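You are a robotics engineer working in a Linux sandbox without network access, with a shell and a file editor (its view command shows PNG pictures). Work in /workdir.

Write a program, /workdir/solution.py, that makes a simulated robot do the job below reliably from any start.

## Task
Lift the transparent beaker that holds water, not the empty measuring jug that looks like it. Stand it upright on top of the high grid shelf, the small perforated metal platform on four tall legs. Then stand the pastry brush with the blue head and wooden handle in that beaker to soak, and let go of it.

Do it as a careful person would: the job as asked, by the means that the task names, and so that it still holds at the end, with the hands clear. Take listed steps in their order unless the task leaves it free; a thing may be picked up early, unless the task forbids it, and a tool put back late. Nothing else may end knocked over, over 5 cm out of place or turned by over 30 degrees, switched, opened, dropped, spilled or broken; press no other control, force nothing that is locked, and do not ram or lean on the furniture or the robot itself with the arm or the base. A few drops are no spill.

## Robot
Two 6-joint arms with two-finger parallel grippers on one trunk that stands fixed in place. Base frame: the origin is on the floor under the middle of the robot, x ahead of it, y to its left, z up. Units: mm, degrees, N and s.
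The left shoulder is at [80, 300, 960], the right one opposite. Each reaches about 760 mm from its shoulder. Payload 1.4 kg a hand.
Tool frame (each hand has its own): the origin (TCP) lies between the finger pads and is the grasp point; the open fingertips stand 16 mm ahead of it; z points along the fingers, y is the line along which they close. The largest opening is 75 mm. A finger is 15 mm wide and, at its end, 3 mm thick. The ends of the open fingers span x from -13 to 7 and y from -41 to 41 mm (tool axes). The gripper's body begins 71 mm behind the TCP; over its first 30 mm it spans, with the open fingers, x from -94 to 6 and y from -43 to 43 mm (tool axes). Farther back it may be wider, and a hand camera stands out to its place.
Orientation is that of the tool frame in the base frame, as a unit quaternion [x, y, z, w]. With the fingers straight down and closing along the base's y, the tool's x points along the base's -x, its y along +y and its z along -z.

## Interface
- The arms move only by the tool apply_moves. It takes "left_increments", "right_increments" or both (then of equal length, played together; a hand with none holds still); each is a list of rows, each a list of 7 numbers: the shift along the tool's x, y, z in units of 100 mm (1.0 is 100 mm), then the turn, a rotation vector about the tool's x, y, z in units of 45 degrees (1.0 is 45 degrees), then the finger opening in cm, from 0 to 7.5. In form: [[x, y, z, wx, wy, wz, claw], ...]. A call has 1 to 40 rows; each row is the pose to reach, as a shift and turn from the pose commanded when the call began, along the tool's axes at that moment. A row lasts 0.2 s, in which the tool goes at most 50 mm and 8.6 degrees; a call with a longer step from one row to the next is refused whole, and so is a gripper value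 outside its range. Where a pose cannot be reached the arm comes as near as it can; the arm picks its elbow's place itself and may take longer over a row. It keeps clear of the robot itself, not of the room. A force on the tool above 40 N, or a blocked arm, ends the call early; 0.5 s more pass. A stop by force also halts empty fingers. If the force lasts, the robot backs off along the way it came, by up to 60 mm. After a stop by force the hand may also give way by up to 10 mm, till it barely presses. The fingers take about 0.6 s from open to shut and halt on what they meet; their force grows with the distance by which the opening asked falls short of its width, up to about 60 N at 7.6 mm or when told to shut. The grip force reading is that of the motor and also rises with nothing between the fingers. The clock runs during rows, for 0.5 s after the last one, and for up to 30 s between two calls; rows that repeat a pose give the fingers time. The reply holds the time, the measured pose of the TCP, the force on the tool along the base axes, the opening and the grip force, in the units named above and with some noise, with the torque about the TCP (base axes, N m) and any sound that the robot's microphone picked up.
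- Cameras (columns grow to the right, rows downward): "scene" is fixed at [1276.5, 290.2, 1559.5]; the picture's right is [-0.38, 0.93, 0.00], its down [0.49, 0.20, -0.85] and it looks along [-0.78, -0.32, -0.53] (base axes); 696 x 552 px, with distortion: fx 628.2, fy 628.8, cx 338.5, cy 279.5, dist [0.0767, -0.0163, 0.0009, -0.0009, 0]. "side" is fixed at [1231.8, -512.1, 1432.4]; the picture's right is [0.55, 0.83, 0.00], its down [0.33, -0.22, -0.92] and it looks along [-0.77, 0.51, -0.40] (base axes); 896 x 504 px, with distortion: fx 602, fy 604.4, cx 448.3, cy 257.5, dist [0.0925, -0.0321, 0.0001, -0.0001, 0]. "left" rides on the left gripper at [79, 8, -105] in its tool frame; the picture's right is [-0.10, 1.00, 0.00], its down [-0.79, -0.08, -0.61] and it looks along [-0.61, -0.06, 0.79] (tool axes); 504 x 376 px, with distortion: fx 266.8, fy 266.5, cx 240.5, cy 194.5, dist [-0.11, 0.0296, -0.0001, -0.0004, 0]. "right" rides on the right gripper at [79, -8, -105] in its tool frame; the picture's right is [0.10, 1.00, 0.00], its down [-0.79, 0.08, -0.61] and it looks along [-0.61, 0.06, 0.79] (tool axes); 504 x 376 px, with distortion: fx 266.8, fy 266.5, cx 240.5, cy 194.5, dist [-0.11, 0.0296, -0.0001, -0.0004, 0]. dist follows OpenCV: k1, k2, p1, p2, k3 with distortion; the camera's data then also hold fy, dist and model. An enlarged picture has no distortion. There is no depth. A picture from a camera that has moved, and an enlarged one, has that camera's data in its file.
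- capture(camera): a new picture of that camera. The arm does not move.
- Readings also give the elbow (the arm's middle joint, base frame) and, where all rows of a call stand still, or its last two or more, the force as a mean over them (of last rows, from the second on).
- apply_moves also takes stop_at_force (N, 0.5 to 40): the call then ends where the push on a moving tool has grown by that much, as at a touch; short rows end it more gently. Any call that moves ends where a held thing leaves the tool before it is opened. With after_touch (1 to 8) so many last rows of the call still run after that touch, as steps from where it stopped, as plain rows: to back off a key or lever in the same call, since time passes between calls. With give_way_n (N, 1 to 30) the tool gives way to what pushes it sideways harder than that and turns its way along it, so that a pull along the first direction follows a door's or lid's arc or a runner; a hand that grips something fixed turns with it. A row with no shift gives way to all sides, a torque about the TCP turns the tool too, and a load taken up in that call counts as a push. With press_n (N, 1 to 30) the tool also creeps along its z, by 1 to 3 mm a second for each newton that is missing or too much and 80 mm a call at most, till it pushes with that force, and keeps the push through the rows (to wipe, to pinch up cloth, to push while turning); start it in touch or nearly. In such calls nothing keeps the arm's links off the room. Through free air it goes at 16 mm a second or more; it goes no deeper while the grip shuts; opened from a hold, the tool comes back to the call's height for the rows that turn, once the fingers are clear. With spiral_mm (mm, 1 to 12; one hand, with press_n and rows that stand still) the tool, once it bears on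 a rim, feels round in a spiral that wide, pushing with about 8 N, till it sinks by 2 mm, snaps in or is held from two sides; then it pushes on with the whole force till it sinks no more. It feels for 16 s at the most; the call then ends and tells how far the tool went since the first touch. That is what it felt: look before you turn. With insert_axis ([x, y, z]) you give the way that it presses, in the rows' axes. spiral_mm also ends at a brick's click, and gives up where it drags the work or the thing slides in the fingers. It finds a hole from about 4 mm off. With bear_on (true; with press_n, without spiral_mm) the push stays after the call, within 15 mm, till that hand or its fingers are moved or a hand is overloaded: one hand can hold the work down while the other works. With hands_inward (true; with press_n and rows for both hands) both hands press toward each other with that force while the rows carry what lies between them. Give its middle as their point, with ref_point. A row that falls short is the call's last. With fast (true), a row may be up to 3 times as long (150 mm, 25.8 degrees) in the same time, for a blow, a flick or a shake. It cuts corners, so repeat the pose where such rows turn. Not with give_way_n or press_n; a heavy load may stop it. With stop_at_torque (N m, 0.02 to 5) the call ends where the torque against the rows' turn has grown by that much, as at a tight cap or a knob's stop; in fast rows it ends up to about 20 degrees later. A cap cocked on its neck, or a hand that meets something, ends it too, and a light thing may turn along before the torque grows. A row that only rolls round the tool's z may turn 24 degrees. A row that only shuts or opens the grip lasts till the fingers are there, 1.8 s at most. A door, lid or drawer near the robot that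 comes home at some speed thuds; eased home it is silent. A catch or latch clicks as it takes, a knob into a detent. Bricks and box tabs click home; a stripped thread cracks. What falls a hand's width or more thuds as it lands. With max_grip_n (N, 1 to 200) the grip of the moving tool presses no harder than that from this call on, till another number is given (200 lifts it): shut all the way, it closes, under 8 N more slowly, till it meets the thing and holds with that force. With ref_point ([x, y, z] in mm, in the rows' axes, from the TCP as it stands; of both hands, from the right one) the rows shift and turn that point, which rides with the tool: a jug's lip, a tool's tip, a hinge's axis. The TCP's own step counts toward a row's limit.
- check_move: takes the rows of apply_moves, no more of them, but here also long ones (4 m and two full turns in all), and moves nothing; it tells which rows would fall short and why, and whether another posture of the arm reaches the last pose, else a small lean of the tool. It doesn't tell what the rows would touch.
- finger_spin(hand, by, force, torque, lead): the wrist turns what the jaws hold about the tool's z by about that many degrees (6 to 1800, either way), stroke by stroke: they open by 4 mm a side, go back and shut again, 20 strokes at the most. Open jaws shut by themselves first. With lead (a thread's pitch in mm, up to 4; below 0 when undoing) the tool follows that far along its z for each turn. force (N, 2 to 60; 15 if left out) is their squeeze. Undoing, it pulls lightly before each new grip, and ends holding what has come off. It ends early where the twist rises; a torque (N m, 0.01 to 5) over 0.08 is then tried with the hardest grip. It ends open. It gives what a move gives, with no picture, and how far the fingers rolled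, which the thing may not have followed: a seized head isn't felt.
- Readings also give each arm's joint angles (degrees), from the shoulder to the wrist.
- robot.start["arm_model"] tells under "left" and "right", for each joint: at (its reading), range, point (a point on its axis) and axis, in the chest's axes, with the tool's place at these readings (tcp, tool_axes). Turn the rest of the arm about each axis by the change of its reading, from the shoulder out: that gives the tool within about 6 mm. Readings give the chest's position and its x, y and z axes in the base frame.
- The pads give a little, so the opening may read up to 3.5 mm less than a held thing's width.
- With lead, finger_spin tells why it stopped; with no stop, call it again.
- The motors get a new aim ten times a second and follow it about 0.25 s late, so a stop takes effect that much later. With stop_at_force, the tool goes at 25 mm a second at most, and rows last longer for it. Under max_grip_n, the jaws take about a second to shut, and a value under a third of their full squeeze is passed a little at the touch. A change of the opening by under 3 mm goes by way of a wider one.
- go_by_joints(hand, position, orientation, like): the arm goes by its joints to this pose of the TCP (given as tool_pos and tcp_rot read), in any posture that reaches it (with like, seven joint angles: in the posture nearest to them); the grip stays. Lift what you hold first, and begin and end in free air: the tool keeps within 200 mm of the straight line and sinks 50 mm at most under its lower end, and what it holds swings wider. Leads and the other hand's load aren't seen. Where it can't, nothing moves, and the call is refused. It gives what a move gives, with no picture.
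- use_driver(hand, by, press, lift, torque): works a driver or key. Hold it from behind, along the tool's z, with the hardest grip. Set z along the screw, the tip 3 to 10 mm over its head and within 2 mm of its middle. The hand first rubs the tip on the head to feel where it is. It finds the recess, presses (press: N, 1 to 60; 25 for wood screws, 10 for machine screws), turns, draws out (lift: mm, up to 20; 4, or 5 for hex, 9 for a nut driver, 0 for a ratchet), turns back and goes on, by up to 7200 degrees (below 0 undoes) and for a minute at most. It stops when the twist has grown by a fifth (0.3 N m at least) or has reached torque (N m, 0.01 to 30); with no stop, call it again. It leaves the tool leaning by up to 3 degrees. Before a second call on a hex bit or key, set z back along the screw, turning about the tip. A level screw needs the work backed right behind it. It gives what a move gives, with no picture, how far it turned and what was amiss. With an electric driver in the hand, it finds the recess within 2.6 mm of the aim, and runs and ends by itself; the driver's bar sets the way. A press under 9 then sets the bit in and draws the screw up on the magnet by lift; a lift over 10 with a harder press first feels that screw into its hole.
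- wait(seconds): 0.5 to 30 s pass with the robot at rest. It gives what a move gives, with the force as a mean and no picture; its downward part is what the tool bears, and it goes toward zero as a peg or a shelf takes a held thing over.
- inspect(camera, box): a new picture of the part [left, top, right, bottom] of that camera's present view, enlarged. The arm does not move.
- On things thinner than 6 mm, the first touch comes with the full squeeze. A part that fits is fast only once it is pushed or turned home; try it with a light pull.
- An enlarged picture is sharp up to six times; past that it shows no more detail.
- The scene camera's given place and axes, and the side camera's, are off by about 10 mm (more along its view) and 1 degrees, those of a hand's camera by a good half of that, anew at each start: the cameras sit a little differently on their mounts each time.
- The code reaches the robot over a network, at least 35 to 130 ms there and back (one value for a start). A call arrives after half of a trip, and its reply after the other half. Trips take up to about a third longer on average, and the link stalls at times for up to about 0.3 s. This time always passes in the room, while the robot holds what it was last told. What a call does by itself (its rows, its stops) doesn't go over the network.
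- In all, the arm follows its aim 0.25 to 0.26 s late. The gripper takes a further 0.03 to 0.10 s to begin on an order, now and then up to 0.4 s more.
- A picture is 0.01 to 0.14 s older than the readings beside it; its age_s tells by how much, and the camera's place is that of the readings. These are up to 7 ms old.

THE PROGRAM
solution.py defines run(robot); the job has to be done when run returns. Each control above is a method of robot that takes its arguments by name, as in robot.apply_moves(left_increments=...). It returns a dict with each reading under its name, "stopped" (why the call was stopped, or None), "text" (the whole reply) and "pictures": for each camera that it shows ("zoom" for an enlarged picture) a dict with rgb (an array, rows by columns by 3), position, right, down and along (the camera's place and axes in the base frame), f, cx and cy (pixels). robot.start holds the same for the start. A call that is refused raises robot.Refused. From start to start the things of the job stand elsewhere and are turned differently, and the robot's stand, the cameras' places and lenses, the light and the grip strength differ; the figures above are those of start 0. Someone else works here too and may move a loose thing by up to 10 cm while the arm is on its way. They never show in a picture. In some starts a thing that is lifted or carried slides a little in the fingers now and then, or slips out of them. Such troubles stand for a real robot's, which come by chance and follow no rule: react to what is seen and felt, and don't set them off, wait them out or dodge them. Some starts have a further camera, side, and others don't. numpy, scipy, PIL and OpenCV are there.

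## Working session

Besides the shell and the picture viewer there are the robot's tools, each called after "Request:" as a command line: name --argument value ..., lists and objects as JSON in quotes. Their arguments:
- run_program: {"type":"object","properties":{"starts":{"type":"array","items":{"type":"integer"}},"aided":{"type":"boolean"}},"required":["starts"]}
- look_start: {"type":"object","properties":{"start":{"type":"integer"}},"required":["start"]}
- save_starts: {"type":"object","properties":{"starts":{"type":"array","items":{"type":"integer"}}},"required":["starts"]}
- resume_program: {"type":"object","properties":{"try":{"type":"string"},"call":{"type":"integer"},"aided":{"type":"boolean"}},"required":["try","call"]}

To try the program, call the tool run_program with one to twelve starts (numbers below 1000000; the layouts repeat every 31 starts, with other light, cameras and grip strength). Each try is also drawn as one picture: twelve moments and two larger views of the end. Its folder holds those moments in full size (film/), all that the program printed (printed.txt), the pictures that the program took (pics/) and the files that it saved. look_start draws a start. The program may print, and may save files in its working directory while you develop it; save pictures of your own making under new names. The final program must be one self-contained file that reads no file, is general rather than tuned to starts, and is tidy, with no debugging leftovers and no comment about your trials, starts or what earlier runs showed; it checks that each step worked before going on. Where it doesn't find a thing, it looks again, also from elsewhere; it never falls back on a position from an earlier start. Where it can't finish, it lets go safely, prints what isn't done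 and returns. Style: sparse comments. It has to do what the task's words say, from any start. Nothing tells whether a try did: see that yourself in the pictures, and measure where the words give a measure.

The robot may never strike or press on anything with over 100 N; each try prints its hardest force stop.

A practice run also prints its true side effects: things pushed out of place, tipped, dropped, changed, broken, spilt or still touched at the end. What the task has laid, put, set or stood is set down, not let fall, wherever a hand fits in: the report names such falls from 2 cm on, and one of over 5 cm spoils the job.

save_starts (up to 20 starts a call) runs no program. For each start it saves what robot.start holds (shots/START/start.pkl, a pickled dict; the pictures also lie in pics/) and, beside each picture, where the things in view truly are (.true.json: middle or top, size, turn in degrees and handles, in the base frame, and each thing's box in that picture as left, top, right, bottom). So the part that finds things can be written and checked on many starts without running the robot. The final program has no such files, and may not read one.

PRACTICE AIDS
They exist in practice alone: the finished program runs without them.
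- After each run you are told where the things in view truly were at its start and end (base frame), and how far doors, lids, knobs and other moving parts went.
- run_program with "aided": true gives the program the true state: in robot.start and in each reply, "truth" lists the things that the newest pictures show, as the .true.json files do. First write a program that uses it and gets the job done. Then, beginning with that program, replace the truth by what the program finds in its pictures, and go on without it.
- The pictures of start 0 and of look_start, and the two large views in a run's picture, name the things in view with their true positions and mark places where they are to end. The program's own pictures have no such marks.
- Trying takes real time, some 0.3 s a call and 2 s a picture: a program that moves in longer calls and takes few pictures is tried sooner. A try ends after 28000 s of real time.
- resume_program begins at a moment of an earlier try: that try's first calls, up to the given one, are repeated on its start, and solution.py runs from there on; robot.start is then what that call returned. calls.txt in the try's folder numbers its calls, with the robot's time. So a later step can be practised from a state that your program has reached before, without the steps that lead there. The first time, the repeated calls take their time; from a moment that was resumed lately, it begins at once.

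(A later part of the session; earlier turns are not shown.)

Request:
run_program --starts '[16,21,25,23,26,29,30,2]' --aided true

```text
start 16: the program ran to its end; ended at 1115 s after 417 calls; force stops 0; side effects: none; picture: runs/030_start16/film.png
truly, at the start (base frame, mm): transparent beaker middle [706.0, -79.0, 928.0], turned -87.0 degrees; high grid shelf top [581.0, -252.0, 1041.0], turned 0.0 degrees; pastry brush middle [520.0, 28.0, 866.0], turned -90.0 degrees; beaker top [707.0, -92.0, 877.0], turned -87.0 degrees; measuring cup middle [707.0, 296.0, 877.0], turned 0.0 degrees; wax paper box lid middle [722.0, 520.0, 919.0], turned to 18.6 degrees (shut 0.0, open 130.0); wax paper box middle [719.0, 532.0, 886.0], turned 18.0 degrees; wax paper roll middle [718.0, 534.0, 883.0], turned 18.0 degrees; measuring cup middle [771.0, 108.0, 875.0], turned 63.0 degrees; measuring cup middle [778.0, 113.0, 882.0], turned 63.0 degrees
truly, at the end (base frame, mm): transparent beaker middle [568.0, -251.0, 1096.0], turned 2.0 degrees; high grid shelf top [581.0, -252.0, 1041.0], turned 0.0 degrees; pastry brush middle [550.0, -271.0, 1135.0], turned 41.0 degrees; beaker top [582.0, -251.0, 1045.0], turned 2.0 degrees; measuring cup middle [707.0, 296.0, 877.0], turned 0.0 degrees
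truly, parts that move: wax paper box lid turns from 0 (shut) to 130 (open) degrees: 18.6 at the start, 18.6 to 18.6 on the way, 18.6 at the end; upright clamp screw turns from 0 (shut) to 3700 (open) degrees: 7.3 at the start, 7.3 to 7.3 on the way, 7.3 at the end
.0 twist 15.0 score -0.4
    #32 left sightb [1.52] moved [-2.3  2.3  1.4] [ 0. -0. -1.] err [-1.  4.  0.] axis 2 
    #33 left sightb [1.52] moved [ 0.4 -0.5 -0.1] [-0. -0. -0.] err [-1.  3.  0.] axis 2 
    down [ 7.1  7.6 17.5 17.9] q [-30.  57.  46.  49. -26.  39.] trim [ 0.  -0.3  0.6 -0.8  0.  -0.2] 
    shut 
the fingers did not get the brush
    foundb [530.7 -57.8 866.7] 91 views 37 err [-1.  3.  1.] axis 2 
pick left place 122.0 pitch 54.0 lean 0.0 twist 15.0 score -0.4
    #37 left sightb [1.52] moved [-1.2 -2.6  0.6] [-0.  0. -1.] err [-2.  1.  1.] axis 2 
    #38 left sightb [1.6] moved [ 0.7  1.1 -0.8] [-0. -0. -0.] err [-1.  2.  1.] axis 2 
    down [ 6.7  7.2 16.8 17.2] q [-31.  60.  40.  53. -25.  39.] trim [ 0.1 -0.5  0.3 -0.5  0.1 -0.1] 
    shut  open left 15.4
   !! t=767  from [-30.7  60.3  40.1  52.4 -24.9  39.3] to [-29.9  52.7  38.   60.3 -24.4  38.4] 21 read [-30.2  54.2  39.1  58.4 -24.7  39. ] F [ 1.6 -0.6  0.4] other [ 2.2 -4.5 79.2 70.2 -2.6 -3.6]
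the left arm was stopped: stopped in row 15 (left hand): the held thing left the tool; the commanded pose is now the measured one
    foundb [529.8 -48.7 864.3] 99 views 42 err [-2.  0. -2.] axis 2 
pick left place 122.0 pitch 54.0 lean 0.0 twist 0.0 score -0.1
    #42 left sightb [1.5] moved [-1.3  2.   1.4] [ 0.  0. -1.] err [-3.  2. -0.] axis 2 
    #43 left sightb [1.39] moved [-1.1  0.3  1.5] [-0.  0. -0.] err [-4.  3.  1.] axis 1 
    down [ 0.7  0.8 10.7 10.8] q [-30.  60.  40.  56. -29.  47.] trim [-0.  -0.8  1.8 -1.  -0.   0. ] 
    shut  open left 15.9
    #44 right sightb [1.68] moved [ 0.9  0.  -0.4] [-0.  1. -0.] err [-1.  2. -1.] axis 1 
handover [165.4  -0.   -5.2] z [-0.1  0.   1. ] y [ 0. -1.  0.] at [ 574.3   40.  1122.9] score -1.0
    #45 right sightb [0.98] moved [-0.   1.2  2.3] [ 0.  0. -0.] err [ 1. -1. -2.] axis 1 
    #46 right sightb [0.96] moved [-0.7  0.7  0.5] [-0. -0. -0.] err [-1.  0. -2.] axis 1 
    taken  open left 15.8 open right 16.4
    #47 left sightb [1.18] moved [ 5.1  0.6 -0.3] [ 3. -3.  0.] err [1. 3. 1.] axis 0 
    #48 left sightb [1.16, 1.62] moved [ 0.5 -0.5 -0.5] [-1. -0.  0.] err [2. 3. 0.] axis 2 
    confirm [1.26, 1.34] [2.3 0.5 0.1]
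    dipped [559.0, -271.0, 1144.0] [1045.0, 1244.0] 72 err [ 3.  2. -0.] axis 3  open right 16.5
    #50 right final [1.22, 0.97] moved [ -3.2   3.6 -13.1] [48.  7. -0.] err [ 6.  1. -3.] axis 1 [ 8.7 11.8 10.8]
    confirm [1.32, 1.17] [-1.1 -1.8 -0.3]
Done: the brush soaks in the beaker on the shelf.

start 21: the program ran to its end; ended at 391 s after 197 calls; force stops 0; side effects: none; picture: runs/030_start21/film.png
truly, at the start (base frame, mm): transparent beaker middle [668.0, -89.0, 928.0], turned -86.0 degrees; high grid shelf top [581.0, -252.0, 1041.0], turned 0.0 degrees; pastry brush middle [516.0, 57.0, 866.0], turned 88.0 degrees; measuring cup middle [707.0, 296.0, 877.0], turned 0.0 degrees; wax paper box lid middle [722.0, 520.0, 919.0], turned to 18.6 degrees (shut 0.0, open 130.0); wax paper box middle [719.0, 532.0, 886.0], turned 18.0 degrees; wax paper roll middle [718.0, 534.0, 883.0], turned 18.0 degrees; measuring cup middle [771.0, 108.0, 875.0], turned 63.0 degrees; measuring cup middle [778.0, 113.0, 882.0], turned 63.0 degrees
truly, at the end (base frame, mm): transparent beaker middle [667.0, -96.0, 928.0], turned -19.0 degrees; high grid shelf top [581.0, -252.0, 1041.0], turned 0.0 degrees; pastry brush middle [516.0, 57.0, 866.0], turned 88.0 degrees; beaker top [680.0, -100.0, 877.0], turned -19.0 degrees; measuring cup middle [771.0, 108.0, 875.0], turned 63.0 degrees; measuring cup middle [778.0, 113.0, 882.0], turned 63.0 degrees; measuring cup middle [707.0, 296.0, 877.0], turned 0.0 degrees; screwdriver middle [908.0, 175.0, 928.0], turned 0.0 degrees
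truly, parts that move: wax paper box lid turns from 0 (shut) to 130 (open) degrees: 18.6 at the start, 18.6 to 18.6 on the way, 18.6 at the end
5 -0.1] other [-42.1  40.6  73.6   1.   27.8  -8. ]
the right arm could not reach a pose
   !! t=385 right hand out of reach, approached as far as the arm can: row 1 (row 1: the arm would meet the other arm; short by 9.0 mm and 1.0 degrees) from [ 38.9  40.7  40.7  48.  -23.6  68.8] to [ 41.   27.8  44.6  42.5 -22.4  58.9] 13 read [ 38.9  40.7  40.7  48.  -23.6  68.8] F [ 2.4  1.6 -0.3] other [-42.1  40.6  73.6   1.   27.8  -8. ]
the right arm could not reach a pose
   !! t=386 right hand out of reach, approached as far as the arm can: row 1 (row 1: the arm would meet the other arm; short by 8.0 mm and 1.0 degrees) from [ 38.9  40.7  40.7  48.  -23.6  68.8] to [ 36.7  23.3  46.6  34.5 -14.9  68.4] 18 read [ 39.   40.8  40.5  48.2 -23.7  68.9] F [2.4 2.3 0.1] other [-42.1  40.6  73.6   1.   27.8  -8. ]
the right arm could not reach a pose
   !! t=386 right hand out of reach, approached as far as the arm can: row 1 (row 1: the arm would meet the other arm; short by 9.0 mm and 1.0 degrees) from [ 39.   40.8  40.5  48.2 -23.7  68.9] to [ 27.   22.9  45.7  39.1 -17.4  89.1] 21 read [ 39.   40.8  40.5  48.2 -23.7  68.9] F [ 1.6  2.6 -0.7] other [-42.1  40.6  73.6   1.   27.8  -8. ]
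the right arm could not reach a pose
   !! t=387 right hand out of reach, approached as far as the arm can: row 1 (row 1: the arm would meet the other arm; short by 7.0 mm and 1.0 degrees) from [ 39.   40.8  40.5  48.2 -23.7  68.9] to [ 37.9  12.9  51.5  40.4 -49.8  94.5] 27 read [ 39.   40.8  40.5  48.2 -23.7  68.9] F [ 1.2  1.9 -1. ] other [-42.1  40.6  73.6   1.   27.8  -8. ]
the right arm could not reach a pose
Not done: standing the beaker on the shelf and standing the brush in the beaker, because the beaker of water was not found.
   !! t=390 left hand out of reach, approached as far as the arm can: row 1 (row 1: the arm would meet the other arm; short by 4.0 mm and 1.0 degrees) from [-42.1  40.6  73.6   1.   27.8  -8. ] to [-43.5  27.5  86.3  21.9  30.9   2.9] 17 read [-42.1  40.4  73.6   1.   28.   -8.1] F [ 3.  -3.1  0.7] other [ 39.   40.8  40.5  48.2 -23.7  68.9]
the left arm could not reach a pose
   !! t=391 right hand out of reach, approached as far as the arm can: row 1 (row 1: the arm would meet the other arm; short by 7.0 mm and 0.0 degrees) from [ 39.   40.8  40.5  48.2 -23.7  68.9] to [ 35.1  22.6  49.2  47.6 -17.1  63.4] 14 read [ 38.9  40.7  40.8  48.  -23.6  68.9] F [ 2.3  1.8 -0.3] other [-42.1  40.4  73.6   1.   28.   -8.1]
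the right arm could not reach a pose

start 25: the program ran to its end; ended at 948 s after 330 calls; force stops 0; side effects: none; picture: runs/030_start25/film.png
truly, at the start (base frame, mm): transparent beaker middle [700.0, -14.0, 928.0], turned -179.0 degrees; high grid shelf top [581.0, -202.0, 1041.0], turned 0.0 degrees; pastry brush middle [519.0, 39.0, 866.0], turned -85.0 degrees; beaker top [687.0, -14.0, 877.0], turned -179.0 degrees; measuring cup middle [707.0, 346.0, 877.0], turned 0.0 degrees; measuring cup middle [771.0, 158.0, 875.0], turned 63.0 degrees; measuring cup middle [778.0, 163.0, 882.0], turned 63.0 degrees; wax paper box lid middle [722.0, 570.0, 919.0], turned to 18.6 degrees (shut 0.0, open 130.0); wax paper box middle [719.0, 582.0, 886.0], turned 18.0 degrees; wax paper roll middle [718.0, 584.0, 883.0], turned 18.0 degrees
truly, at the end (base frame, mm): transparent beaker middle [568.0, -191.0, 1096.0], turned -33.0 degrees; high grid shelf top [581.0, -202.0, 1041.0], turned 0.0 degrees; pastry brush middle [538.0, -199.0, 1140.0], turned 0.0 degrees; beaker top [579.0, -198.0, 1045.0], turned -33.0 degrees; measuring cup middle [707.0, 346.0, 877.0], turned 0.0 degrees
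truly, parts that move: wax paper box lid turns from 0 (shut) to 130 (open) degrees: 18.6 at the start, 18.6 to 18.6 on the way, 18.6 at the end; upright clamp screw turns from 0 (shut) to 3700 (open) degrees: 7.3 at the start, 7.3 to 7.3 on the way, 7.3 at the end; upright clamp handle slides from 0 (shut) to -43 (open) mm: 0 at the start, 0 to 0 on the way, 0 at the end; upright clamp pad slides from -58 (shut) to 42 (open) mm: 0.1 at the start, 0.1 to 0.1 on the way, 0.1 at the end
hover true [665.0, -13.0, 888.0] -53.0 1  open left 4.6
    borne  open left 4.5
    found seen [670.5   0.2 877.7] -56 views 20 true [666.0, 1.0, 877.0] -54.0 0 
plan right 34.0 [-86.5   0.   70. ] pitch 25 8.3 8.3 [ 578.4 -205.4 1042.6] -35
    sight ev 1.08 handle 0.99/1.00 moved [-1.  -3.2  5.5] tilt 0
    sight ev 1.10 handle 0.99/0.99 moved [-2.4  1.3 -0.6] tilt 0
    shut  open right 17.5
    raised  open right 17.5
    sight ev 0.89 handle 0.50/0.50 moved [-0.6  0.7  3.8] tilt 1
    sight ev 0.85 handle 0.50/0.52 moved [-2.9 -0.4 -2.6] tilt 4
    hover true [581.0, -198.0, 1087.0] -33.0 1  open right 17.5
    borne  open right 17.5
    found seen [ 577.5 -202.4 1046.8] -33 views 26 true [579.0, -198.0, 1045.0] -33.0 0 
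   !! t=632 left hand out of reach, approached as far as the arm can: row 8 (row 8: the arm would meet the other arm; short by 6.0 mm and 3.0 degrees) from [ -5.5  42.3  63.   40.  -57.1 -58.7] to [ -9.2  45.   62.6  43.5 -58.4 -72.9] 13 read [ -8.2  43.7  62.5  42.3 -57.6 -68.8] F [0.7 1.1 2.5] other [ 59.9  34.1  56.3  63.4 -63.2 -18.5]
the left arm could not reach a pose
    foundb [513.6  35.8 873.8] 98 views 29 err [-2.  6.  8.] axis 5 
pick left place 122.0 pitch 57.0 lean 0.0 twist 0.0 score 0.0
    #29 left sightb [1.52] moved [-0.4 -4.1 -0.4] [ 0. -0. -3.] err [-3.  2.  8.] axis 4 
    #30 left sightb [1.32] moved [ 0.4 -2.6 -1.3] [-0.  0. -0.] err [-2. -1.  6.] axis 4 
    down [ 4.8  4.8 13.4 13.5] q [-23.  47.  62.  53. -28.  61.] trim [ 0.1 -1.2  0.4 -0.4  0.6  0.1] 
    shut  open left 15.2
    #31 right sightb [1.75] moved [-4.1 -0.  -3.3] [-4.  1.  1.] err [-3. -0.  1.] axis 3 
handover [180.9  -0.   -5.7] z [-0.3  0.   0.9] y [ 0. -1.  0.] at [ 516.1    8.3 1029.8] score -0.9
    #32 right sightb [0.9] moved [-0.1  1.6 -2.3] [-0. -0. -1.] err [-2.  4. -5.] axis 2 
    #33 right sightb [0.95] moved [-0.8  0.5  0. ] [-0. -0. -0.] err [-2.  5. -5.] axis 2 
    taken  open left 15.2 open right 17.1
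    #34 left sightb [1.55] moved [-0.4  2.1  4. ] [ 2.  2. -1.] err [-2.  6. -0.] axis 3 
    #35 left sightb [1.41, 1.71] moved [2.5 2.6 1.2] [-0. -1.  2.] err [-0.  7.  1.] axis 1 
    confirm [1.33, 1.06] [ 3.3  1.1 -0.4]
    dipped [542.0, -196.0, 1143.0] [1045.0, 1241.0] 66 err [-1.  7.  4.] axis 0  open right 17.1
    #37 right final [1.26, 0.91] moved [  1.3  -2.6 -11.6] [155.  -1.   0.] err [ 1. -3.  0.] axis 1 [ 2.8 -2.   6.2]
    confirm [1.45, 0.89] [-1.4 -1.  -1.4]
Done: the brush soaks in the beaker on the shelf.

start 23: the program ran to its end; ended at 803 s after 271 calls; force stops 0; side effects: none; picture: runs/030_start23/film.png
truly, at the start (base frame, mm): transparent beaker middle [755.0, -81.0, 928.0], turned -104.0 degrees; high grid shelf top [631.0, -252.0, 1041.0], turned 0.0 degrees; pastry brush middle [628.0, 95.0, 866.0], turned -174.0 degrees; beaker top [752.0, -94.0, 877.0], turned -104.0 degrees; measuring cup middle [757.0, 296.0, 877.0], turned 0.0 degrees; wax paper box lid middle [772.0, 520.0, 919.0], turned to 18.6 degrees (shut 0.0, open 130.0); wax paper box middle [769.0, 532.0, 886.0], turned 18.0 degrees; wax paper roll middle [768.0, 534.0, 883.0], turned 18.0 degrees
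truly, at the end (base frame, mm): transparent beaker middle [617.0, -244.0, 1096.0], turned -29.0 degrees; high grid shelf top [631.0, -252.0, 1041.0], turned 0.0 degrees; pastry brush middle [592.0, -262.0, 1143.0], turned 13.0 degrees; beaker top [629.0, -250.0, 1045.0], turned -29.0 degrees; measuring cup middle [757.0, 296.0, 877.0], turned 0.0 degrees
truly, parts that move: wax paper box lid turns from 0 (shut) to 130 (open) degrees: 18.6 at the start, 18.6 to 18.6 on the way, 18.6 at the end
true [752.0, -94.0, 877.0] -104.0 0 
plan right 24.0 [ 44.  -25.5 108.6] pitch 15 1.5 0.8 [715.5 -33.6 873.3] -58
    sight ev 0.67 handle 0.20/0.20 moved [ 1.  -0.9  1. ] tilt 0
    sight ev 0.83 handle 0.05/0.09 moved [ 2.  -2.1  0.6] tilt 0
    shut  open right 4.0
    shut  open right 6.6
    raised  open right 5.9
    sight ev 0.77 handle 0.00/0.00 moved [-2.9 -4.3 -5.1] tilt 4
    hover true [714.0, -30.0, 884.0] -42.0 1  open right 3.7
    borne  open right 3.7
    found seen [712.8 -31.2 876.7] -41 views 13 true [713.0, -31.0, 877.0] -42.0 0 
plan right 34.0 [-86.5   0.   70. ] pitch 25 8.7 8.7 [ 630.3 -252.9 1039.9] -30
    sight ev 0.80 handle 0.98/1.00 moved [-0.2 -0.8  1.7] tilt 0
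    sight ev 0.80 handle 1.00/1.00 moved [1.1 0.4 0.6] tilt 0
    shut  open right 17.3
    raised  open right 17.3
    sight ev 0.71 handle 0.60/0.60 moved [ 5.8  0.7 -0.1] tilt 2
    sight ev 0.76 handle 0.60/0.60 moved [-0.3  0.1 -0.5] tilt 1
    hover true [629.0, -251.0, 1085.0] -29.0 0  open right 17.3
    borne  open right 17.3
    found seen [ 628.4 -254.2 1044.3] -29 views 19 true [629.0, -250.0, 1045.0] -29.0 0 
    foundb [630.7  95.4 863.8] 6 views 22 err [ 3.  0. -2.] axis 1 
pick left place 122.0 pitch 48.0 lean 0.0 twist 0.0 score -0.7
    #22 left sightb [1.22] moved [-0.4 -0.6 -0.1] [-0.  0. -0.] err [ 2. -0. -2.] axis 1 
    #23 left sightb [1.29] moved [2.3 1.2 1.6] [ 0. -0. -0.] err [ 5.  1. -1.] axis 1 
    down [ 2.6  2.6 13.8 13.8] q [-22.  64.  36.  43.  17. -22.] trim [ 0.1 -0.5  0.2 -0.1 -0.2 -0. ] 
    shut  open left 15.6
    #24 right sightb [1.73] moved [-3.1 -0.9  0.1] [ 4. -1. -0.] err [ 1. -0.  1.] axis 2 
handover [165.4  -5.2   0. ] z [-0.1  1.  -0. ] y [0. 0. 1.] at [ 598.3  153.4 1007.1] score -0.8
    #25 right sightb [0.96] moved [ 3.   2.  -1.8] [ 0.  0. -1.] err [ 4.  2. -1.] axis 2 
    #26 right sightb [0.91] moved [ 0.9  0.9 -0.4] [-0.  0. -0.] err [ 5.  3. -2.] axis 0 
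    taken  open left 15.6 open right 8.4
    #27 left sightb [1.43] moved [-5.2 -0.8  0.4] [ 1. -1.  3.] err [ 1.  2. -1.] axis 1 
    #28 left sightb [1.41, 1.66] moved [-0.7  0.9 -1.5] [1. 1. 1.] err [-0.  3. -3.] axis 0 
    confirm [1.32, 1.29] [ 2.8  0.1 -0.7]
    dipped [596.0, -261.0, 1145.0] [1045.0, 1245.0] 83 err [-1.  4. -2.] axis 2  open right 8.4
    #30 right final [1.1, 1.08] moved [ 0.2 -8.7 -0.4] [ 4.  0. -4.] err [-1. -1. -1.] axis 1 [12.4  3.7 14.3]
    confirm [1.42, 1.17] [-3.3  3.   0.5]
Done: the brush soaks in the beaker on the shelf.

start 26: the program ran to its end; ended at 1181 s after 412 calls; force stops 0; side effects: none; picture: runs/030_start26/film.png
truly, at the start (base frame, mm): transparent beaker middle [724.0, -27.0, 928.0], turned -147.0 degrees; high grid shelf top [581.0, -202.0, 1041.0], turned 0.0 degrees; pastry brush middle [535.0, 12.0, 866.0], turned -72.0 degrees; beaker top [713.0, -34.0, 877.0], turned -147.0 degrees; measuring cup middle [707.0, 346.0, 877.0], turned 0.0 degrees; measuring cup middle [771.0, 158.0, 875.0], turned 63.0 degrees; measuring cup middle [778.0, 163.0, 882.0], turned 63.0 degrees; wax paper box lid middle [722.0, 570.0, 919.0], turned to 18.6 degrees (shut 0.0, open 130.0); wax paper box middle [719.0, 582.0, 886.0], turned 18.0 degrees
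truly, at the end (base frame, mm): transparent beaker middle [565.0, -184.0, 1096.0], turned -55.0 degrees; high grid shelf top [581.0, -202.0, 1041.0], turned 0.0 degrees; pastry brush middle [534.0, -205.0, 1137.0], turned 16.0 degrees; beaker top [572.0, -195.0, 1045.0], turned -55.0 degrees; measuring cup middle [707.0, 346.0, 877.0], turned 0.0 degrees
truly, parts that move: wax paper box lid turns from 0 (shut) to 130 (open) degrees: 18.6 at the start, 18.6 to 18.6 on the way, 18.6 at the end; upright clamp screw turns from 0 (shut) to 3700 (open) degrees: 7.3 at the start, 7.3 to 7.3 on the way, 7.3 at the end; upright clamp handle slides from 0 (shut) to -43 (open) mm: 0 at the start, 0 to 0 on the way, 0 at the end; upright clamp pad slides from -58 (shut) to 42 (open) mm: 0.1 at the start, 0.1 to 0.1 on the way, 0.1 at the end
rue [660.0, 57.0, 889.0] -85.0 20  open left 17.8
    borne  open left 17.7
the beaker is not held well
    found seen [668.   43.1 875.3] -83 views 26 true [669.0, 44.0, 877.0] -83.0 0 
plan left 34.0 [-86.5   0.   70. ] pitch 20 9.5 8.6 [ 571.4 -194.9 1039.9] -55
    sight ev 0.69 handle 1.00/1.00 moved [-0.4  0.8  0. ] tilt 0
    sight ev 0.67 handle 0.98/1.00 moved [ 0.7  0.8 -0.3] tilt 0
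    shut  open left 17.5
    raised  open left 17.5
    sight ev 0.66 handle 0.60/0.60 moved [-0.3  1.2  0.2] tilt 1
    sight ev 0.75 handle 0.60/0.60 moved [-1.1  1.4 -2. ] tilt 3
    hover true [573.0, -196.0, 1082.0] -55.0 1  open left 17.4
    borne  open left 17.4
    found seen [ 570.1 -193.5 1044.4] -54 views 32 true [572.0, -195.0, 1045.0] -55.0 0 
    foundb [537.   11.5 863.2] 108 views 35 err [-1. -2. -3.] axis 1 
pick left place 122.0 pitch 57.0 lean 0.0 twist 0.0 score 0.0
    #35 left sightb [1.27] moved [-1.2  2.5  0.2] [-0.  0. -0.] err [-2.  1. -3.] axis 1 
    #36 left sightb [-0.57] moved [ 0.1 -3.   0.1] [-0.  0.  1.] err [-23.  30.  -3.] axis 2 
the brush is no longer where it was seen
    foundb [560.1  42.7 862.9] 108 views 40 err [ 0. -1. -3.] axis 2 
pick left place 122.0 pitch 57.0 lean 0.0 twist 0.0 score 0.0
    #40 left sightb [1.2] moved [ 0.5  2.1 -0.2] [-0.  0.  1.] err [ 1.  1. -3.] axis 1 
    #41 left sightb [1.15] moved [0.7 0.2 0.6] [ 0.  0. -0.] err [ 2.  1. -3.] axis 1 
    down [ 3.3  3.6 13.  13.2] q [-22.  50.  58.  47. -25.  45.] trim [-0.1 -0.4 -0.1 -0.1  0.3 -0.2] 
    shut  open left 15.8
    #42 right sightb [1.76] moved [-1.8  1.1 -3.2] [-2. -2.  0.] err [ 0. -0. -2.] axis 3 
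handover [182.4  -0.   -5.8] z [-0.6  0.   0.8] y [ 0. -1.  0.] at [ 542.1   43.6 1021.4] score -0.8
    #43 right sightb [0.95] moved [ 0.2 -1.3  2.1] [ 0.  1. -0.] err [-2. -1.  2.] axis 1 
    #44 right sightb [0.97] moved [1.  0.6 2.9] [-0.  2. -0.] err [-1. -0.  4.] axis 1 
    taken  open left 15.7 open right 17.0
    #45 left sightb [1.88] moved [-16.7  11.2  -0.5] [-5.  1. -4.] err [-16.  10.   6.] axis 5 
    #46 left sightb [1.55, 1.92] moved [ 14.7 -10.6  -7.4] [ 7. -2.  4.] err [-2. -0. -1.] axis 1 
    confirm [1.56, 1.14] [ 1.5  0.6 -0.8]
    dipped [539.0, -203.0, 1143.0] [1048.0, 1238.0] 64 err [-3. -1. -0.] axis 1  open right 17.0
    #48 right final [1.22, 0.86] moved [ 1.6  0.9 -8.9] [15.  5.  1.] err [ 1. -1. -1.] axis 0 [11.7  4.3  9.8]
    confirm [1.36, 1.13] [ 2.3 -1.4 -0.3]
Done: the brush soaks in the beaker on the shelf.

start 29: the program ran to its end; ended at 1944 s after 701 calls; force stops 0; side effects: none; picture: runs/030_start29/film.png
truly, at the start (base frame, mm): transparent beaker middle [692.0, -32.0, 928.0], turned 159.0 degrees; high grid shelf top [581.0, -202.0, 1041.0], turned 0.0 degrees; pastry brush middle [582.0, 187.0, 866.0], turned 76.0 degrees; beaker top [680.0, -27.0, 877.0], turned 159.0 degrees; measuring cup middle [707.0, 346.0, 877.0], turned 0.0 degrees; measuring cup middle [771.0, 158.0, 875.0], turned 63.0 degrees; measuring cup middle [778.0, 163.0, 882.0], turned 63.0 degrees; wax paper box lid middle [722.0, 570.0, 919.0], turned to 18.6 degrees (shut 0.0, open 130.0); wax paper box middle [719.0, 582.0, 886.0], turned 18.0 degrees; wax paper roll middle [718.0, 584.0, 883.0], turned 18.0 degrees
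truly, at the end (base frame, mm): transparent beaker middle [579.0, -213.0, 1096.0], turned 65.0 degrees; high grid shelf top [581.0, -202.0, 1041.0], turned 0.0 degrees; pastry brush middle [550.0, -180.0, 1141.0], turned -28.0 degrees; beaker top [584.0, -201.0, 1045.0], turned 65.0 degrees; measuring cup middle [707.0, 346.0, 877.0], turned 0.0 degrees
truly, parts that move: wax paper box lid turns from 0 (shut) to 130 (open) degrees: 18.6 at the start, 18.6 to 18.6 on the way, 18.6 at the end
sightb [1.32] moved [0.2 0.1 0.1] [ 0. -0.  1.] err [ 0.  2. -0.] axis 3 
    down [10.8 16.4 20.4 25.9] q [ -9.  56.  45.  64. -31.  73.] trim [-0.1  0.1 -0.5  0.2  0.  -0.1] 
    shut 
the fingers did not get the brush
    foundb [588.2 185.1 861.1] -96 views 65 err [-1.  4. -5.] axis 1 
pick left place 122.0 pitch 110.0 lean 12.0 twist 0.0 score -3.6
    #65 left sightb [1.86] moved [-1.4 -2.8  0.1] [-0. -0.  0.] err [-3.  1. -5.] axis 1 
    #66 left sightb [1.4] moved [-1.1  0.1  0.7] [0. 0. 0.] err [-4.  1. -4.] axis 1 
    down [ 5.4 11.2 14.  19.8] q [ -3.  58.  46.  67. -22. -85.] trim [ 0.1 -0.1 -0.2  0.2 -0.2 -0.1] 
    shut 
the fingers did not get the brush
    foundb [582.9 188.9 863.7] -95 views 70 err [-5.  1. -2.] axis 5 
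pick left place 180.0 pitch 70.0 lean 12.0 twist 0.0 score -4.4
    #70 left sightb [0.59] moved [0.3 1.2 0.1] [ 0.  0. -0.] err [-5.  3. -2.] axis 5 
    #71 left sightb [0.8] moved [0.3 0.3 0. ] [-0.  0.  0.] err [-5.  3. -2.] axis 4 
    down [ 2.6  9.1 10.8 17.3] q [-18.  58.  42.  66. -21.  79.] trim [ 0.1  0.1 -0.9  0.8 -0.3  0.2] 
    shut 
the fingers did not get the brush
    foundb [584.6 187.1 864.1] -92 views 75 err [-4.  0. -2.] axis 2 
pick left place 122.0 pitch 48.0 lean 0.0 twist 15.0 score -0.9
    #75 left sightb [0.88] moved [0.3 3.  0.6] [ 0. -0. -0.] err [-4.  3. -1.] axis 2 
    #76 left sightb [1.3] moved [ 1.9 -0.6  1.3] [-0. -0. -0.] err [-2.  3.  0.] axis 2 
    down [ 6.8  7.  18.2 18.4] q [ -6.  60.  41.  66. -40.  69.] trim [-0.1 -0.1  0.2 -0.2  0.2 -0.4] 
    shut  open left 16.0
    #77 right sightb [1.51] moved [-1.1  2.6 -6. ] [ 7.  1. -2.] err [-4.  3. -4.] axis 2 
handover [165.4  -5.2   0. ] z [-0.1  1.  -0. ] y [0. 0. 1.] at [ 570.3  162.6 1048. ] score -0.6
    #78 right sightb [1.18] moved [-0.1 -0.1  2.8] [-0. -1.  0.] err [-5.  1. -2.] axis 1 
    #79 right sightb [1.18] moved [1.4 2.1 1.3] [ 0. -0. -1.] err [-4.  3. -1.] axis 1 
    taken  open left 15.9 open right 8.2
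    #80 left sightb [1.61] moved [ 5.  -7.2 -1.5] [ 3. -1.  4.] err [-2. -0. -2.] axis 2 
    #81 left sightb [1.52, 1.36] moved [2.1 1.4 5.4] [-2.  0. -0.] err [1. 1. 3.] axis 2 
    confirm [0.76, 1.41] [-1.5  3.5  0.7]
    dipped [557.0, -185.0, 1145.0] [1045.0, 1245.0] 108 err [3. 0. 4.] axis 1  open right 8.4
    #83 right final [0.97, 1.06] moved [-7.4 -5.3  2.7] [ 6.  1. -5.] err [-5.  1. -1.] axis 3 [17.1 -3.4  6.8]
    confirm [1.09, 1.04] [ 1.5 -5.1 -1.1]
Done: the brush soaks in the beaker on the shelf.

start 30: the program ran to its end; ended at 1834 s after 625 calls; force stops 0; side effects: none; picture: runs/030_start30/film.png
truly, at the start (base frame, mm): transparent beaker middle [720.0, 10.0, 928.0], turned 177.0 degrees; high grid shelf top [581.0, -202.0, 1041.0], turned 0.0 degrees; pastry brush middle [520.0, 46.0, 866.0], turned 98.0 degrees; beaker top [707.0, 11.0, 877.0], turned 177.0 degrees; measuring cup middle [707.0, 346.0, 877.0], turned 0.0 degrees; measuring cup middle [771.0, 158.0, 875.0], turned 63.0 degrees; measuring cup middle [778.0, 163.0, 882.0], turned 63.0 degrees; wax paper box lid middle [722.0, 570.0, 919.0], turned to 18.6 degrees (shut 0.0, open 130.0); wax paper box middle [719.0, 582.0, 886.0], turned 18.0 degrees; wax paper roll middle [718.0, 584.0, 883.0], turned 18.0 degrees
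truly, at the end (base frame, mm): transparent beaker middle [557.0, -202.0, 1096.0], turned 17.0 degrees; high grid shelf top [581.0, -202.0, 1041.0], turned 0.0 degrees; pastry brush middle [538.0, -172.0, 1138.0], turned -27.0 degrees; beaker top [569.0, -198.0, 1045.0], turned 17.0 degrees; measuring cup middle [707.0, 346.0, 877.0], turned 0.0 degrees
truly, parts that move: wax paper box lid turns from 0 (shut) to 130 (open) degrees: 18.6 at the start, 18.6 to 18.6 on the way, 18.6 at the end
pitch 57.0 lean 0.0 twist 15.0 score -0.3
    #54 left sightb [0.79] moved [-0.4  4.6 -0.1] [0. 0. 1.] err [-1. -0.  5.] axis 6 
    #55 left sightb [1.07] moved [ 0.5  1.4 -0.6] [-0.  0.  1.] err [-0.  1.  4.] axis 6 
    down [ 5.1  6.2 15.4 16.4] q [-12.  54.  50.  61. -34.  51.] trim [-0.   0.1 -0.3  0.1 -0.1 -0.1] 
    shut 
the fingers did not get the brush
    foundb [544.3 133.1 870.3] -84 views 59 err [ 2. -2.  4.] axis 3 
pick left place 122.0 pitch 57.0 lean 0.0 twist 15.0 score -0.3
    #59 left sightb [0.92] moved [-0.8  3.5 -0.4] [-0. -0.  0.] err [1. 2. 4.] axis 3 
    #60 left sightb [1.24] moved [-0.2 -0.2 -0.9] [-0. -0.  0.] err [1. 1. 3.] axis 3 
    down [ 1.   1.1 10.6 10.6] q [-13.  55.  50.  61. -30.  50.] trim [-0.   0.   0.1 -0.   0.2  0.2] 
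    shut  open left 16.1
   !! t=1517  from [-13.2  55.   49.5  60.8 -29.4  49.6] to [-14.   48.   45.9  70.6 -29.4  49.5] 22 read [-13.7  49.4  49.3  66.5 -29.5  49.5] F [0.6 0.1 0.2] other [ 0.4 -7.7 81.5 67.8 -0.5  2.8]
the left arm was stopped: stopped in row 15 (left hand): the held thing left the tool; the commanded pose is now the measured one
    foundb [530.5 129.5 867.8] -75 views 64 err [-1. -5.  2.] axis 6 
pick left place 122.0 pitch 57.0 lean 0.0 twist 0.0 score 0.0
    #64 left sightb [0.83] moved [-0.3  5.8 -0.3] [0. 0. 3.] err [-1.  1.  2.] axis 5 
    #65 left sightb [1.13] moved [ 1.  -0.5  0. ] [-0. -0.  1.] err [0. 1. 2.] axis 5 
    down [ 4.6  4.8 14.8 15. ] q [-13.  52.  55.  57. -33.  51.] trim [ 0.2 -0.1 -0.7  0.9 -0.2  0.4] 
    shut  open left 15.4
    #66 right sightb [1.82] moved [-4.6 -1.1 -4.5] [ 3.  3. -1.] err [-4. -1. -2.] axis 2 
handover [179.4  -5.2   0. ] z [-0.1  1.  -0. ] y [0. 0. 1.] at [ 572.9  149.3 1027.7] score -0.8
    #67 right sightb [0.85] moved [2.3 4.4 3.1] [-0. -0. -1.] err [-5.  5.  0.] axis 3 
    #68 right sightb [0.84] moved [ 0.1 -0.2  0.5] [ 0. -0.  0.] err [-6.  4. -0.] axis 2 
    taken  open left 15.4 open right 8.5
    #69 left sightb [1.48] moved [ 0.3 -2.9 -4.8] [-4. -2.  2.] err [-6.  2. -5.] axis 3 
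    #70 left sightb [1.42, 1.66] moved [ 1.5 -1.1  2. ] [3. 0. 0.] err [-3.  1. -3.] axis 1 
    confirm [1.46, 1.2] [-1.8  1.8 -2.4]
    dipped [540.0, -176.0, 1144.0] [1045.0, 1244.0] 109 err [-2.  1. -6.] axis 3  open right 7.9
    #72 right final [0.74, 0.81] moved [ 3.9 -4.3  9.4] [-130.    1.   -3.] err [6. 2. 1.] axis 1 [ 8.  -0.6 14.4]
    confirm [1.2, 1.07] [-2.  -0.6 -0. ]
Done: the brush soaks in the beaker on the shelf.

start 2: the program ran to its end; ended at 1969 s after 739 calls; force stops 0; side effects: none; picture: runs/030_start2/film.png
truly, at the start (base frame, mm): transparent beaker middle [775.0, -71.0, 928.0], turned 91.0 degrees; high grid shelf top [631.0, -252.0, 1041.0], turned 0.0 degrees; pastry brush middle [620.0, 103.0, 866.0], turned -104.0 degrees; beaker top [775.0, -58.0, 877.0], turned 91.0 degrees; measuring cup middle [757.0, 296.0, 877.0], turned 0.0 degrees; wax paper box lid middle [772.0, 520.0, 919.0], turned to 18.6 degrees (shut 0.0, open 130.0); wax paper box middle [769.0, 532.0, 886.0], turned 18.0 degrees; wax paper roll middle [768.0, 534.0, 883.0], turned 18.0 degrees
truly, at the end (base frame, mm): transparent beaker middle [623.0, -263.0, 1096.0], turned 52.0 degrees; high grid shelf top [631.0, -252.0, 1041.0], turned 0.0 degrees; pastry brush middle [594.0, -254.0, 1141.0], turned 3.0 degrees; beaker top [631.0, -253.0, 1045.0], turned 52.0 degrees; measuring cup middle [757.0, 296.0, 877.0], turned 0.0 degrees
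truly, parts that move: wax paper box lid turns from 0 (shut) to 130 (open) degrees: 18.6 at the start, 18.6 to 18.6 on the way, 18.6 at the end
 609.5   58.4 1016.9] score -0.5
   !! t=1556  from [ -8.3  38.6  64.3  33.7 -42.9 -26.9] to [ -8.5  29.6  79.   17.7 -41.2 -91.2] 30 read [ -8.5  32.4  75.8  21.5 -41.3 -79.6] F [-0.2  0.6 -0.3] other [-0.  -2.8 78.2 70.6  1.3 -1.6]
the left arm was stopped: stopped in row 22 (left hand): the held thing left the tool; the commanded pose is now the measured one
    foundb [592.7 -73.3 865.6] -84 views 74 err [ 1. -2.  1.] axis 1 
pick left place 105.0 pitch 45.0 lean 0.0 twist 30.0 score -2.8
    #74 left sightb [1.27] moved [1.4 2.5 0.6] [0. 0. 0.] err [2. 0. 1.] axis 1 
    #75 left sightb [1.46] moved [ 0.2 -0.9  0.3] [-0. -0. -1.] err [ 3. -1.  2.] axis 2 
    down [ 3.4  3.8 15.6 16. ] q [-33.  57.  52.  22. -17.  12.] trim [ 0.1 -0.3  0.3 -0.2 -0.1 -0.2] 
    shut  open left 18.3
   !! t=1645  from [-32.4  56.4  51.2  22.6 -17.   11.5] to [-33.1  48.5  51.4  29.8 -16.   10.6] 24 read [-32.9  49.5  51.6  29.7 -16.1  11.1] F [-6.5  4.7 -1.5] other [ 0.  -2.6 78.2 70.6  1.  -1.7]
the left arm was stopped: stopped in row 24 (left hand): the held thing left the tool; the commanded pose is now the measured one
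    foundb [562.6 -75.8 863.6] -57 views 79 err [ 2. -0. -1.] axis 1 
pick left place 122.0 pitch 45.0 lean 0.0 twist 0.0 score -0.9
    #79 left sightb [1.07] moved [0.4 3.3 0.2] [ 0.  0. -0.] err [ 2.  3. -1.] axis 1 
    #80 left sightb [1.19] moved [0.4 0.2 0.5] [-0. -0. -0.] err [ 3.  3. -1.] axis 1 
    down [ 5.1  5.4 17.  17.3] q [-35.  57.  50.  26. -18.  13.] trim [ 0.1 -0.3  0.2  0.2 -0.  -0.2] 
    shut  open left 15.6
    #81 right sightb [1.68] moved [-0.7 -2.6 -3.8] [ 0. -1.  1.] err [ 1. -3. -1.] axis 1 
handover [165.4  -5.2   0. ] z [-0.1  1.  -0. ] y [0. 0. 1.] at [ 631.4   -6.2 1051.4] score -0.8
    #82 right sightb [1.03] moved [-0.9  3.4 -1.2] [ 0. -0. -0.] err [-5.  2. -3.] axis 1 
    #83 right sightb [1.03] moved [1.1 4.1 2.1] [-0.  0. -1.] err [-3.  6. -2.] axis 1 
    taken  open left 15.6 open right 8.3
    #84 left sightb [1.31] moved [ 4.3 -7.9  1.7] [-4. -1.  2.] err [ 1. -2.  2.] axis 1 
    #85 left sightb [1.34, 1.16] moved [-0.2 -0.5  4.1] [ 2. -1. -0.] err [ 3. -1.  5.] axis 0 
    confirm [0.79, 1.33] [-1.2  5.  -0. ]
    dipped [599.0, -251.0, 1145.0] [1045.0, 1245.0] 89 err [ 3. -2.  3.] axis 2  open right 8.0
    #87 right final [1.24, 0.84] moved [-5.9 -4.9 -7.3] [-9.  1. -6.] err [-2. -1. -2.] axis 1 [22.3 -5.5 12.3]
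    confirm [0.99, 1.23] [ 1.2 -5.9 -1.1]
Done: the brush soaks in the beaker on the shelf.
```

```bash
cd /workdir; for s in 26 29 30 2; do echo "=== $s"; grep -v "sightb\|^pick\|foundb\|^handover\|taken\|confirm\|dipped\|final\|down \[\|shut $\|fingers did not get the brush" runs/030_start$s/printed.txt | sed 's/  */ /g; s/the commanded pose is now the measured one//; s/^ //' | cut -c1-150 | awk '/^sight ev/{printf " [ev %s t%s]",$3,$NF; next} /^shut|^raised|^borne/{printf " %s %s",$1,$NF; next} {printf "\n%s",$0}'; echo; done
```

```text
=== 26

off [-0.9 -1.2 0.2] 7
found seen [713.1 -33.8 874.8] -148 views 9 true [713.0, -34.0, 877.0] -147.0 0 
plan left 24.0 [-43.8 -25.9 110. ] pitch 12 0.4 -0.6 [676.3 24.9 871. ] -73 [ev 1.05 t0] [ev 1.30 t0] shut 4.5 shut 6.2
no free way for the beaker
found seen [697.8 -28.1 876.7] -163 views 13 true [700.0, -27.0, 877.0] -163.0 0 
plan left 24.0 [-40.9 -32.2 108.6] pitch 15 2.6 2.2 [660.9 30.7 873. ] -88 [ev 0.93 t0] [ev 1.31 t0] shut 6.1 raised 5.6 [ev 0.72 t2]
hover true [657.0, 31.0, 882.0] -94.0 0 open left 5.7 borne 5.7
found seen [661. 29.3 875. ] -94 views 20 true [660.0, 29.0, 877.0] -93.0 0 
plan left 34.0 [-86.5 0. 70. ] pitch 20 9.3 8.4 [ 571.4 -194.7 1040.2] -60 [ev 0.62 t0] [ev 0.72 t0] shut 18.9 raised 17.8 [ev -0.03 t2] [ev 0.16 t3]
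hover true [660.0, 57.0, 889.0] -85.0 20 open left 17.8 borne 17.7
the beaker is not held well
found seen [668. 43.1 875.3] -83 views 26 true [669.0, 44.0, 877.0] -83.0 0 
plan left 34.0 [-86.5 0. 70. ] pitch 20 9.5 8.6 [ 571.4 -194.9 1039.9] -55 [ev 0.69 t0] [ev 0.67 t0] shut 17.5 raised 17.5 [ev 0.66 t1] [ev 0.75 t3]
hover true [573.0, -196.0, 1082.0] -55.0 1 open left 17.4 borne 17.4
found seen [ 570.1 -193.5 1044.4] -54 views 32 true [572.0, -195.0, 1045.0] -55.0 0 
the brush is no longer where it was seen shut 15.8
Done: the brush soaks in the beaker on the shelf.
=== 29

off [-2.1 -1.1 2.4] 7
found seen [678. -26.2 878.1] 159 views 10 true [680.0, -27.0, 877.0] 159.0 0 
plan left 24.0 [ 0.7 53.8 105.8] pitch 20 5.0 5.0 [663.9 -27.2 876.5] 114 [ev 0.77 t0] [ev 0.75 t0] shut 4.0 shut 6.5 raised 6.8 [ev 0.72 t4]
hover true [680.0, -27.0, 877.0] 115.0 1 open left 6.8 borne 6.4
found seen [662.1 -24.1 877.5] 116 views 15 true [680.0, -27.0, 877.0] 115.0 0 
plan left 24.0 [-43.3 31.7 107.2] pitch 17 4.2 3.5 [660. 34.9 875.9] 56 [ev 1.03 t0] [ev 1.07 t0] shut 5.2 raised 5.2
!! t=410 from [-26.5 43.4 66.1 -6. -16.6 14.9] to [-15.4 48.5 56.1 12.3 -54.7 34.3] 33 read [-16.1 47. 58.3 9.8 -53. 32.5] F [-4.4 0.6 -0.7] other [ 1
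the left arm was stopped: stopped in row 27 (left hand): the held thing left the tool; 
found seen [652.3 23.5 877. ] 66 views 20 true [654.0, 23.0, 877.0] 63.0 0 
plan right 34.0 [-86.5 0. 70. ] pitch 20 8.4 7.6 [ 580.9 -202.4 1042.6] 65 [ev 1.06 t0] [ev 1.08 t0] shut 17.5 raised 17.5 [ev 0.90 t1] [ev 1.06 t5]
hover true [580.0, -201.0, 1087.0] 65.0 2 open right 17.5 borne 17.5
found seen [ 585.6 -200.7 1044.4] 64 views 26 true [584.0, -201.0, 1045.0] 65.0 0 
!! t=927 from [ -0.7 58.4 49.2 67.6 -30.8 -87.8] to [ -0.7 58.4 49.2 67.6 -30.8 -87.8] 7 read [ -0.6 58. 49.9 67.4 -31. -88.3] F [-6.2 -1.2 -1.5] othe
the left arm was stopped: stopped in row 4 (left hand): the held thing left the tool; 
the right arm is off its way shut 16.0
Done: the brush soaks in the beaker on the shelf.
=== 30

off [ 1.7 -2.7 -0.5] 7
found seen [707.1 10.2 876.8] 177 views 10 true [707.0, 11.0, 877.0] 177.0 0 
plan right 24.0 [ 41.4 -34.5 104.2] pitch 22 5.4 4.5 [660.7 -22.5 872.3] 132 [ev 0.85 t0] [ev 0.94 t0] shut 8.3 raised 7.7 [ev 1.09 t3]
hover true [657.0, -17.0, 887.0] 132.0 1 open right 6.1 borne 6.0
found seen [653. -19.7 876.9] 133 views 15 true [657.0, -17.0, 887.0] 132.0 0 
plan left 24.0 [-29.8 44.6 107.2] pitch 17 4.2 4.2 [666.6 37.6 872.4] 73 [ev 0.66 t0] [ev 0.57 t0]
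the left hand is held back
found seen [648.9 -17. 876.2] 131 views 19 true [650.0, -19.0, 877.0] 129.0 0 
plan left 24.0 [-33.6 41.8 107.2] pitch 17 4.2 3.9 [662.6 40.3 871.7] 71 [ev 0.63 t0] [ev 0.06 t0]
the beaker is no longer where it was seen
found seen [651.8 -17.8 877. ] 131 views 24 true [650.0, -19.0, 877.0] 129.0 0 
plan left 24.0 [-31.2 41.6 108.6] pitch 15 2.6 2.0 [665.5 39.5 872.6] 71 [ev 0.69 t0] [ev 0.57 t0] shut 6.2 raised 6.1 [ev 0.58 t8]
hover true [658.0, 44.0, 884.0] 75.0 1 open left 4.4 borne 4.4
found seen [660.6 40.5 874.8] 77 views 29 true [660.0, 42.0, 877.0] 75.0 0 
plan right 24.0 [ 24.2 48.5 100.1] pitch 30 6.3 6.3 [662.3 -22.2 870.3] 47 [ev 0.66 t0] [ev 0.80 t0] shut 5.8 raised 5.7 [ev 0.60 t0]
hover true [660.0, 42.0, 877.0] 51.0 1 open right 5.7 borne 5.7
found seen [660.4 -17.7 875.4] 54 views 35 true [660.0, 42.0, 877.0] 53.0 0 
plan left 24.0 [ 34. 41.6 105.8] pitch 20 5.0 5.0 [662. -20.3 870.9] 9 [ev 0.66 t0] [ev 0.67 t0] shut 5.0 raised 3.6 [ev 0.72 t1]
hover true [650.0, -19.0, 877.0] 8.0 1 open left 3.6 borne 3.6
found seen [654.2 -17.8 876. ] 10 views 40 true [652.0, -18.0, 877.0] 9.0 0 
plan right 34.0 [-86.5 0. 70. ] pitch 25 9.6 9.6 [ 582.9 -206. 1039.9] 10 [ev 0.67 t0] [ev 0.61 t0] shut 17.5 raised 19.0 [ev 0.38 t4] [ev 0.39 t3]
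hover true [552.0, -197.0, 1059.0] 18.0 21 open right 17.1 borne 17.1
found seen [ 572.6 -199.6 1045.6] 17 views 46 true [569.0, -198.0, 1045.0] 17.0 0 
the brush is no longer where it was seen shut 16.1
!! t=1517 from [-13.2 55. 49.5 60.8 -29.4 49.6] to [-14. 48. 45.9 70.6 -29.4 49.5] 22 read [-13.7 49.4 49.3 66.5 -29.5 49.5] F [0.6 0.1 0.2] other [ 0
the left arm was stopped: stopped in row 15 (left hand): the held thing left the tool;  shut 15.4
Done: the brush soaks in the beaker on the shelf.
=== 2

off [-1.4 -1.1 0.4] 7
found seen [777.2 -59.8 875.7] 93 views 9 true [775.0, -58.0, 877.0] 91.0 0 
plan right 24.0 [ 38.9 32.7 108.6] pitch 15 1.8 0.8 [703.9 -31. 872.1] 63 [ev 0.69 t0] [ev 0.72 t0] shut 4.2 shut 5.3 raised 5.3
!! t=257 from [ 20.8 65.3 28. 5.9 8.9 -10. ] to [26.4 66.7 27. 7. -1.5 -6.9] 12 read [26.2 67.1 26.2 8.4 -1.1 -6.8] F [-1.2 -0.9 0.7] other [ 1. -8.1 
the right arm was stopped: stopped in row 12 (right hand): the held thing left the tool; 
found seen [744.6 -28.4 877. ] 76 views 14 true [745.0, -28.0, 877.0] 74.0 0 
plan right 24.0 [ 29.8 44.6 107.2] pitch 17 4.2 3.8 [707.3 -29.5 873.4] 46 [ev 0.74 t0] [ev 0.68 t0] shut 3.1 shut 4.7 raised 4.7
!! t=384 from [ 21.1 62.7 31.2 10. 23.4 -15.4] to [ 30.3 61.8 34.8 8.4 -14.6 -2.6] 32 read [ 29.6 60.6 36.8 6.8 -11.9 -3.7] F [ 1.4 1.1 -1.3] other [ 
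the right arm was stopped: stopped in row 27 (right hand): the held thing left the tool; 
found seen [716.6 -26.1 877.1] 53 views 19 true [718.0, -25.0, 877.0] 53.0 0 
plan right 34.0 [-86.5 0. 70. ] pitch 25 8.3 8.3 [ 629.1 -253.6 1041.4] 50 [ev 1.15 t0] [ev 1.14 t0] shut 17.4 raised 17.4 [ev 0.90 t1] [ev 0.88 t1]
hover true [632.0, -252.0, 1087.0] 51.0 1 open right 17.3 borne 17.4
found seen [ 630.1 -253.2 1044.8] 51 views 25 true [631.0, -253.0, 1045.0] 52.0 0 
!! t=855 from [-12.5 50.3 59.3 33. -37.6 42.4] to [-12.5 50.3 59.3 33. -37.6 42.4] 7 read [-12.6 51.8 57.8 33.5 -38.5 43.4] F [1.3 0. 0.6] other [-0.7
the left arm was stopped: stopped in row 1 (left hand): the held thing left the tool; 
the right arm is off its way shut 16.0
!! t=1556 from [ -8.3 38.6 64.3 33.7 -42.9 -26.9] to [ -8.5 29.6 79. 17.7 -41.2 -91.2] 30 read [ -8.5 32.4 75.8 21.5 -41.3 -79.6] F [-0.2 0.6 -0.3] ot
the left arm was stopped: stopped in row 22 (left hand): the held thing left the tool;  shut 18.3
!! t=1645 from [-32.4 56.4 51.2 22.6 -17. 11.5] to [-33.1 48.5 51.4 29.8 -16. 10.6] 24 read [-32.9 49.5 51.6 29.7 -16.1 11.1] F [-6.5 4.7 -1.5] other 
the left arm was stopped: stopped in row 24 (left hand): the held thing left the tool;  shut 15.6
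Done: the brush soaks in the beaker on the shelf.
```

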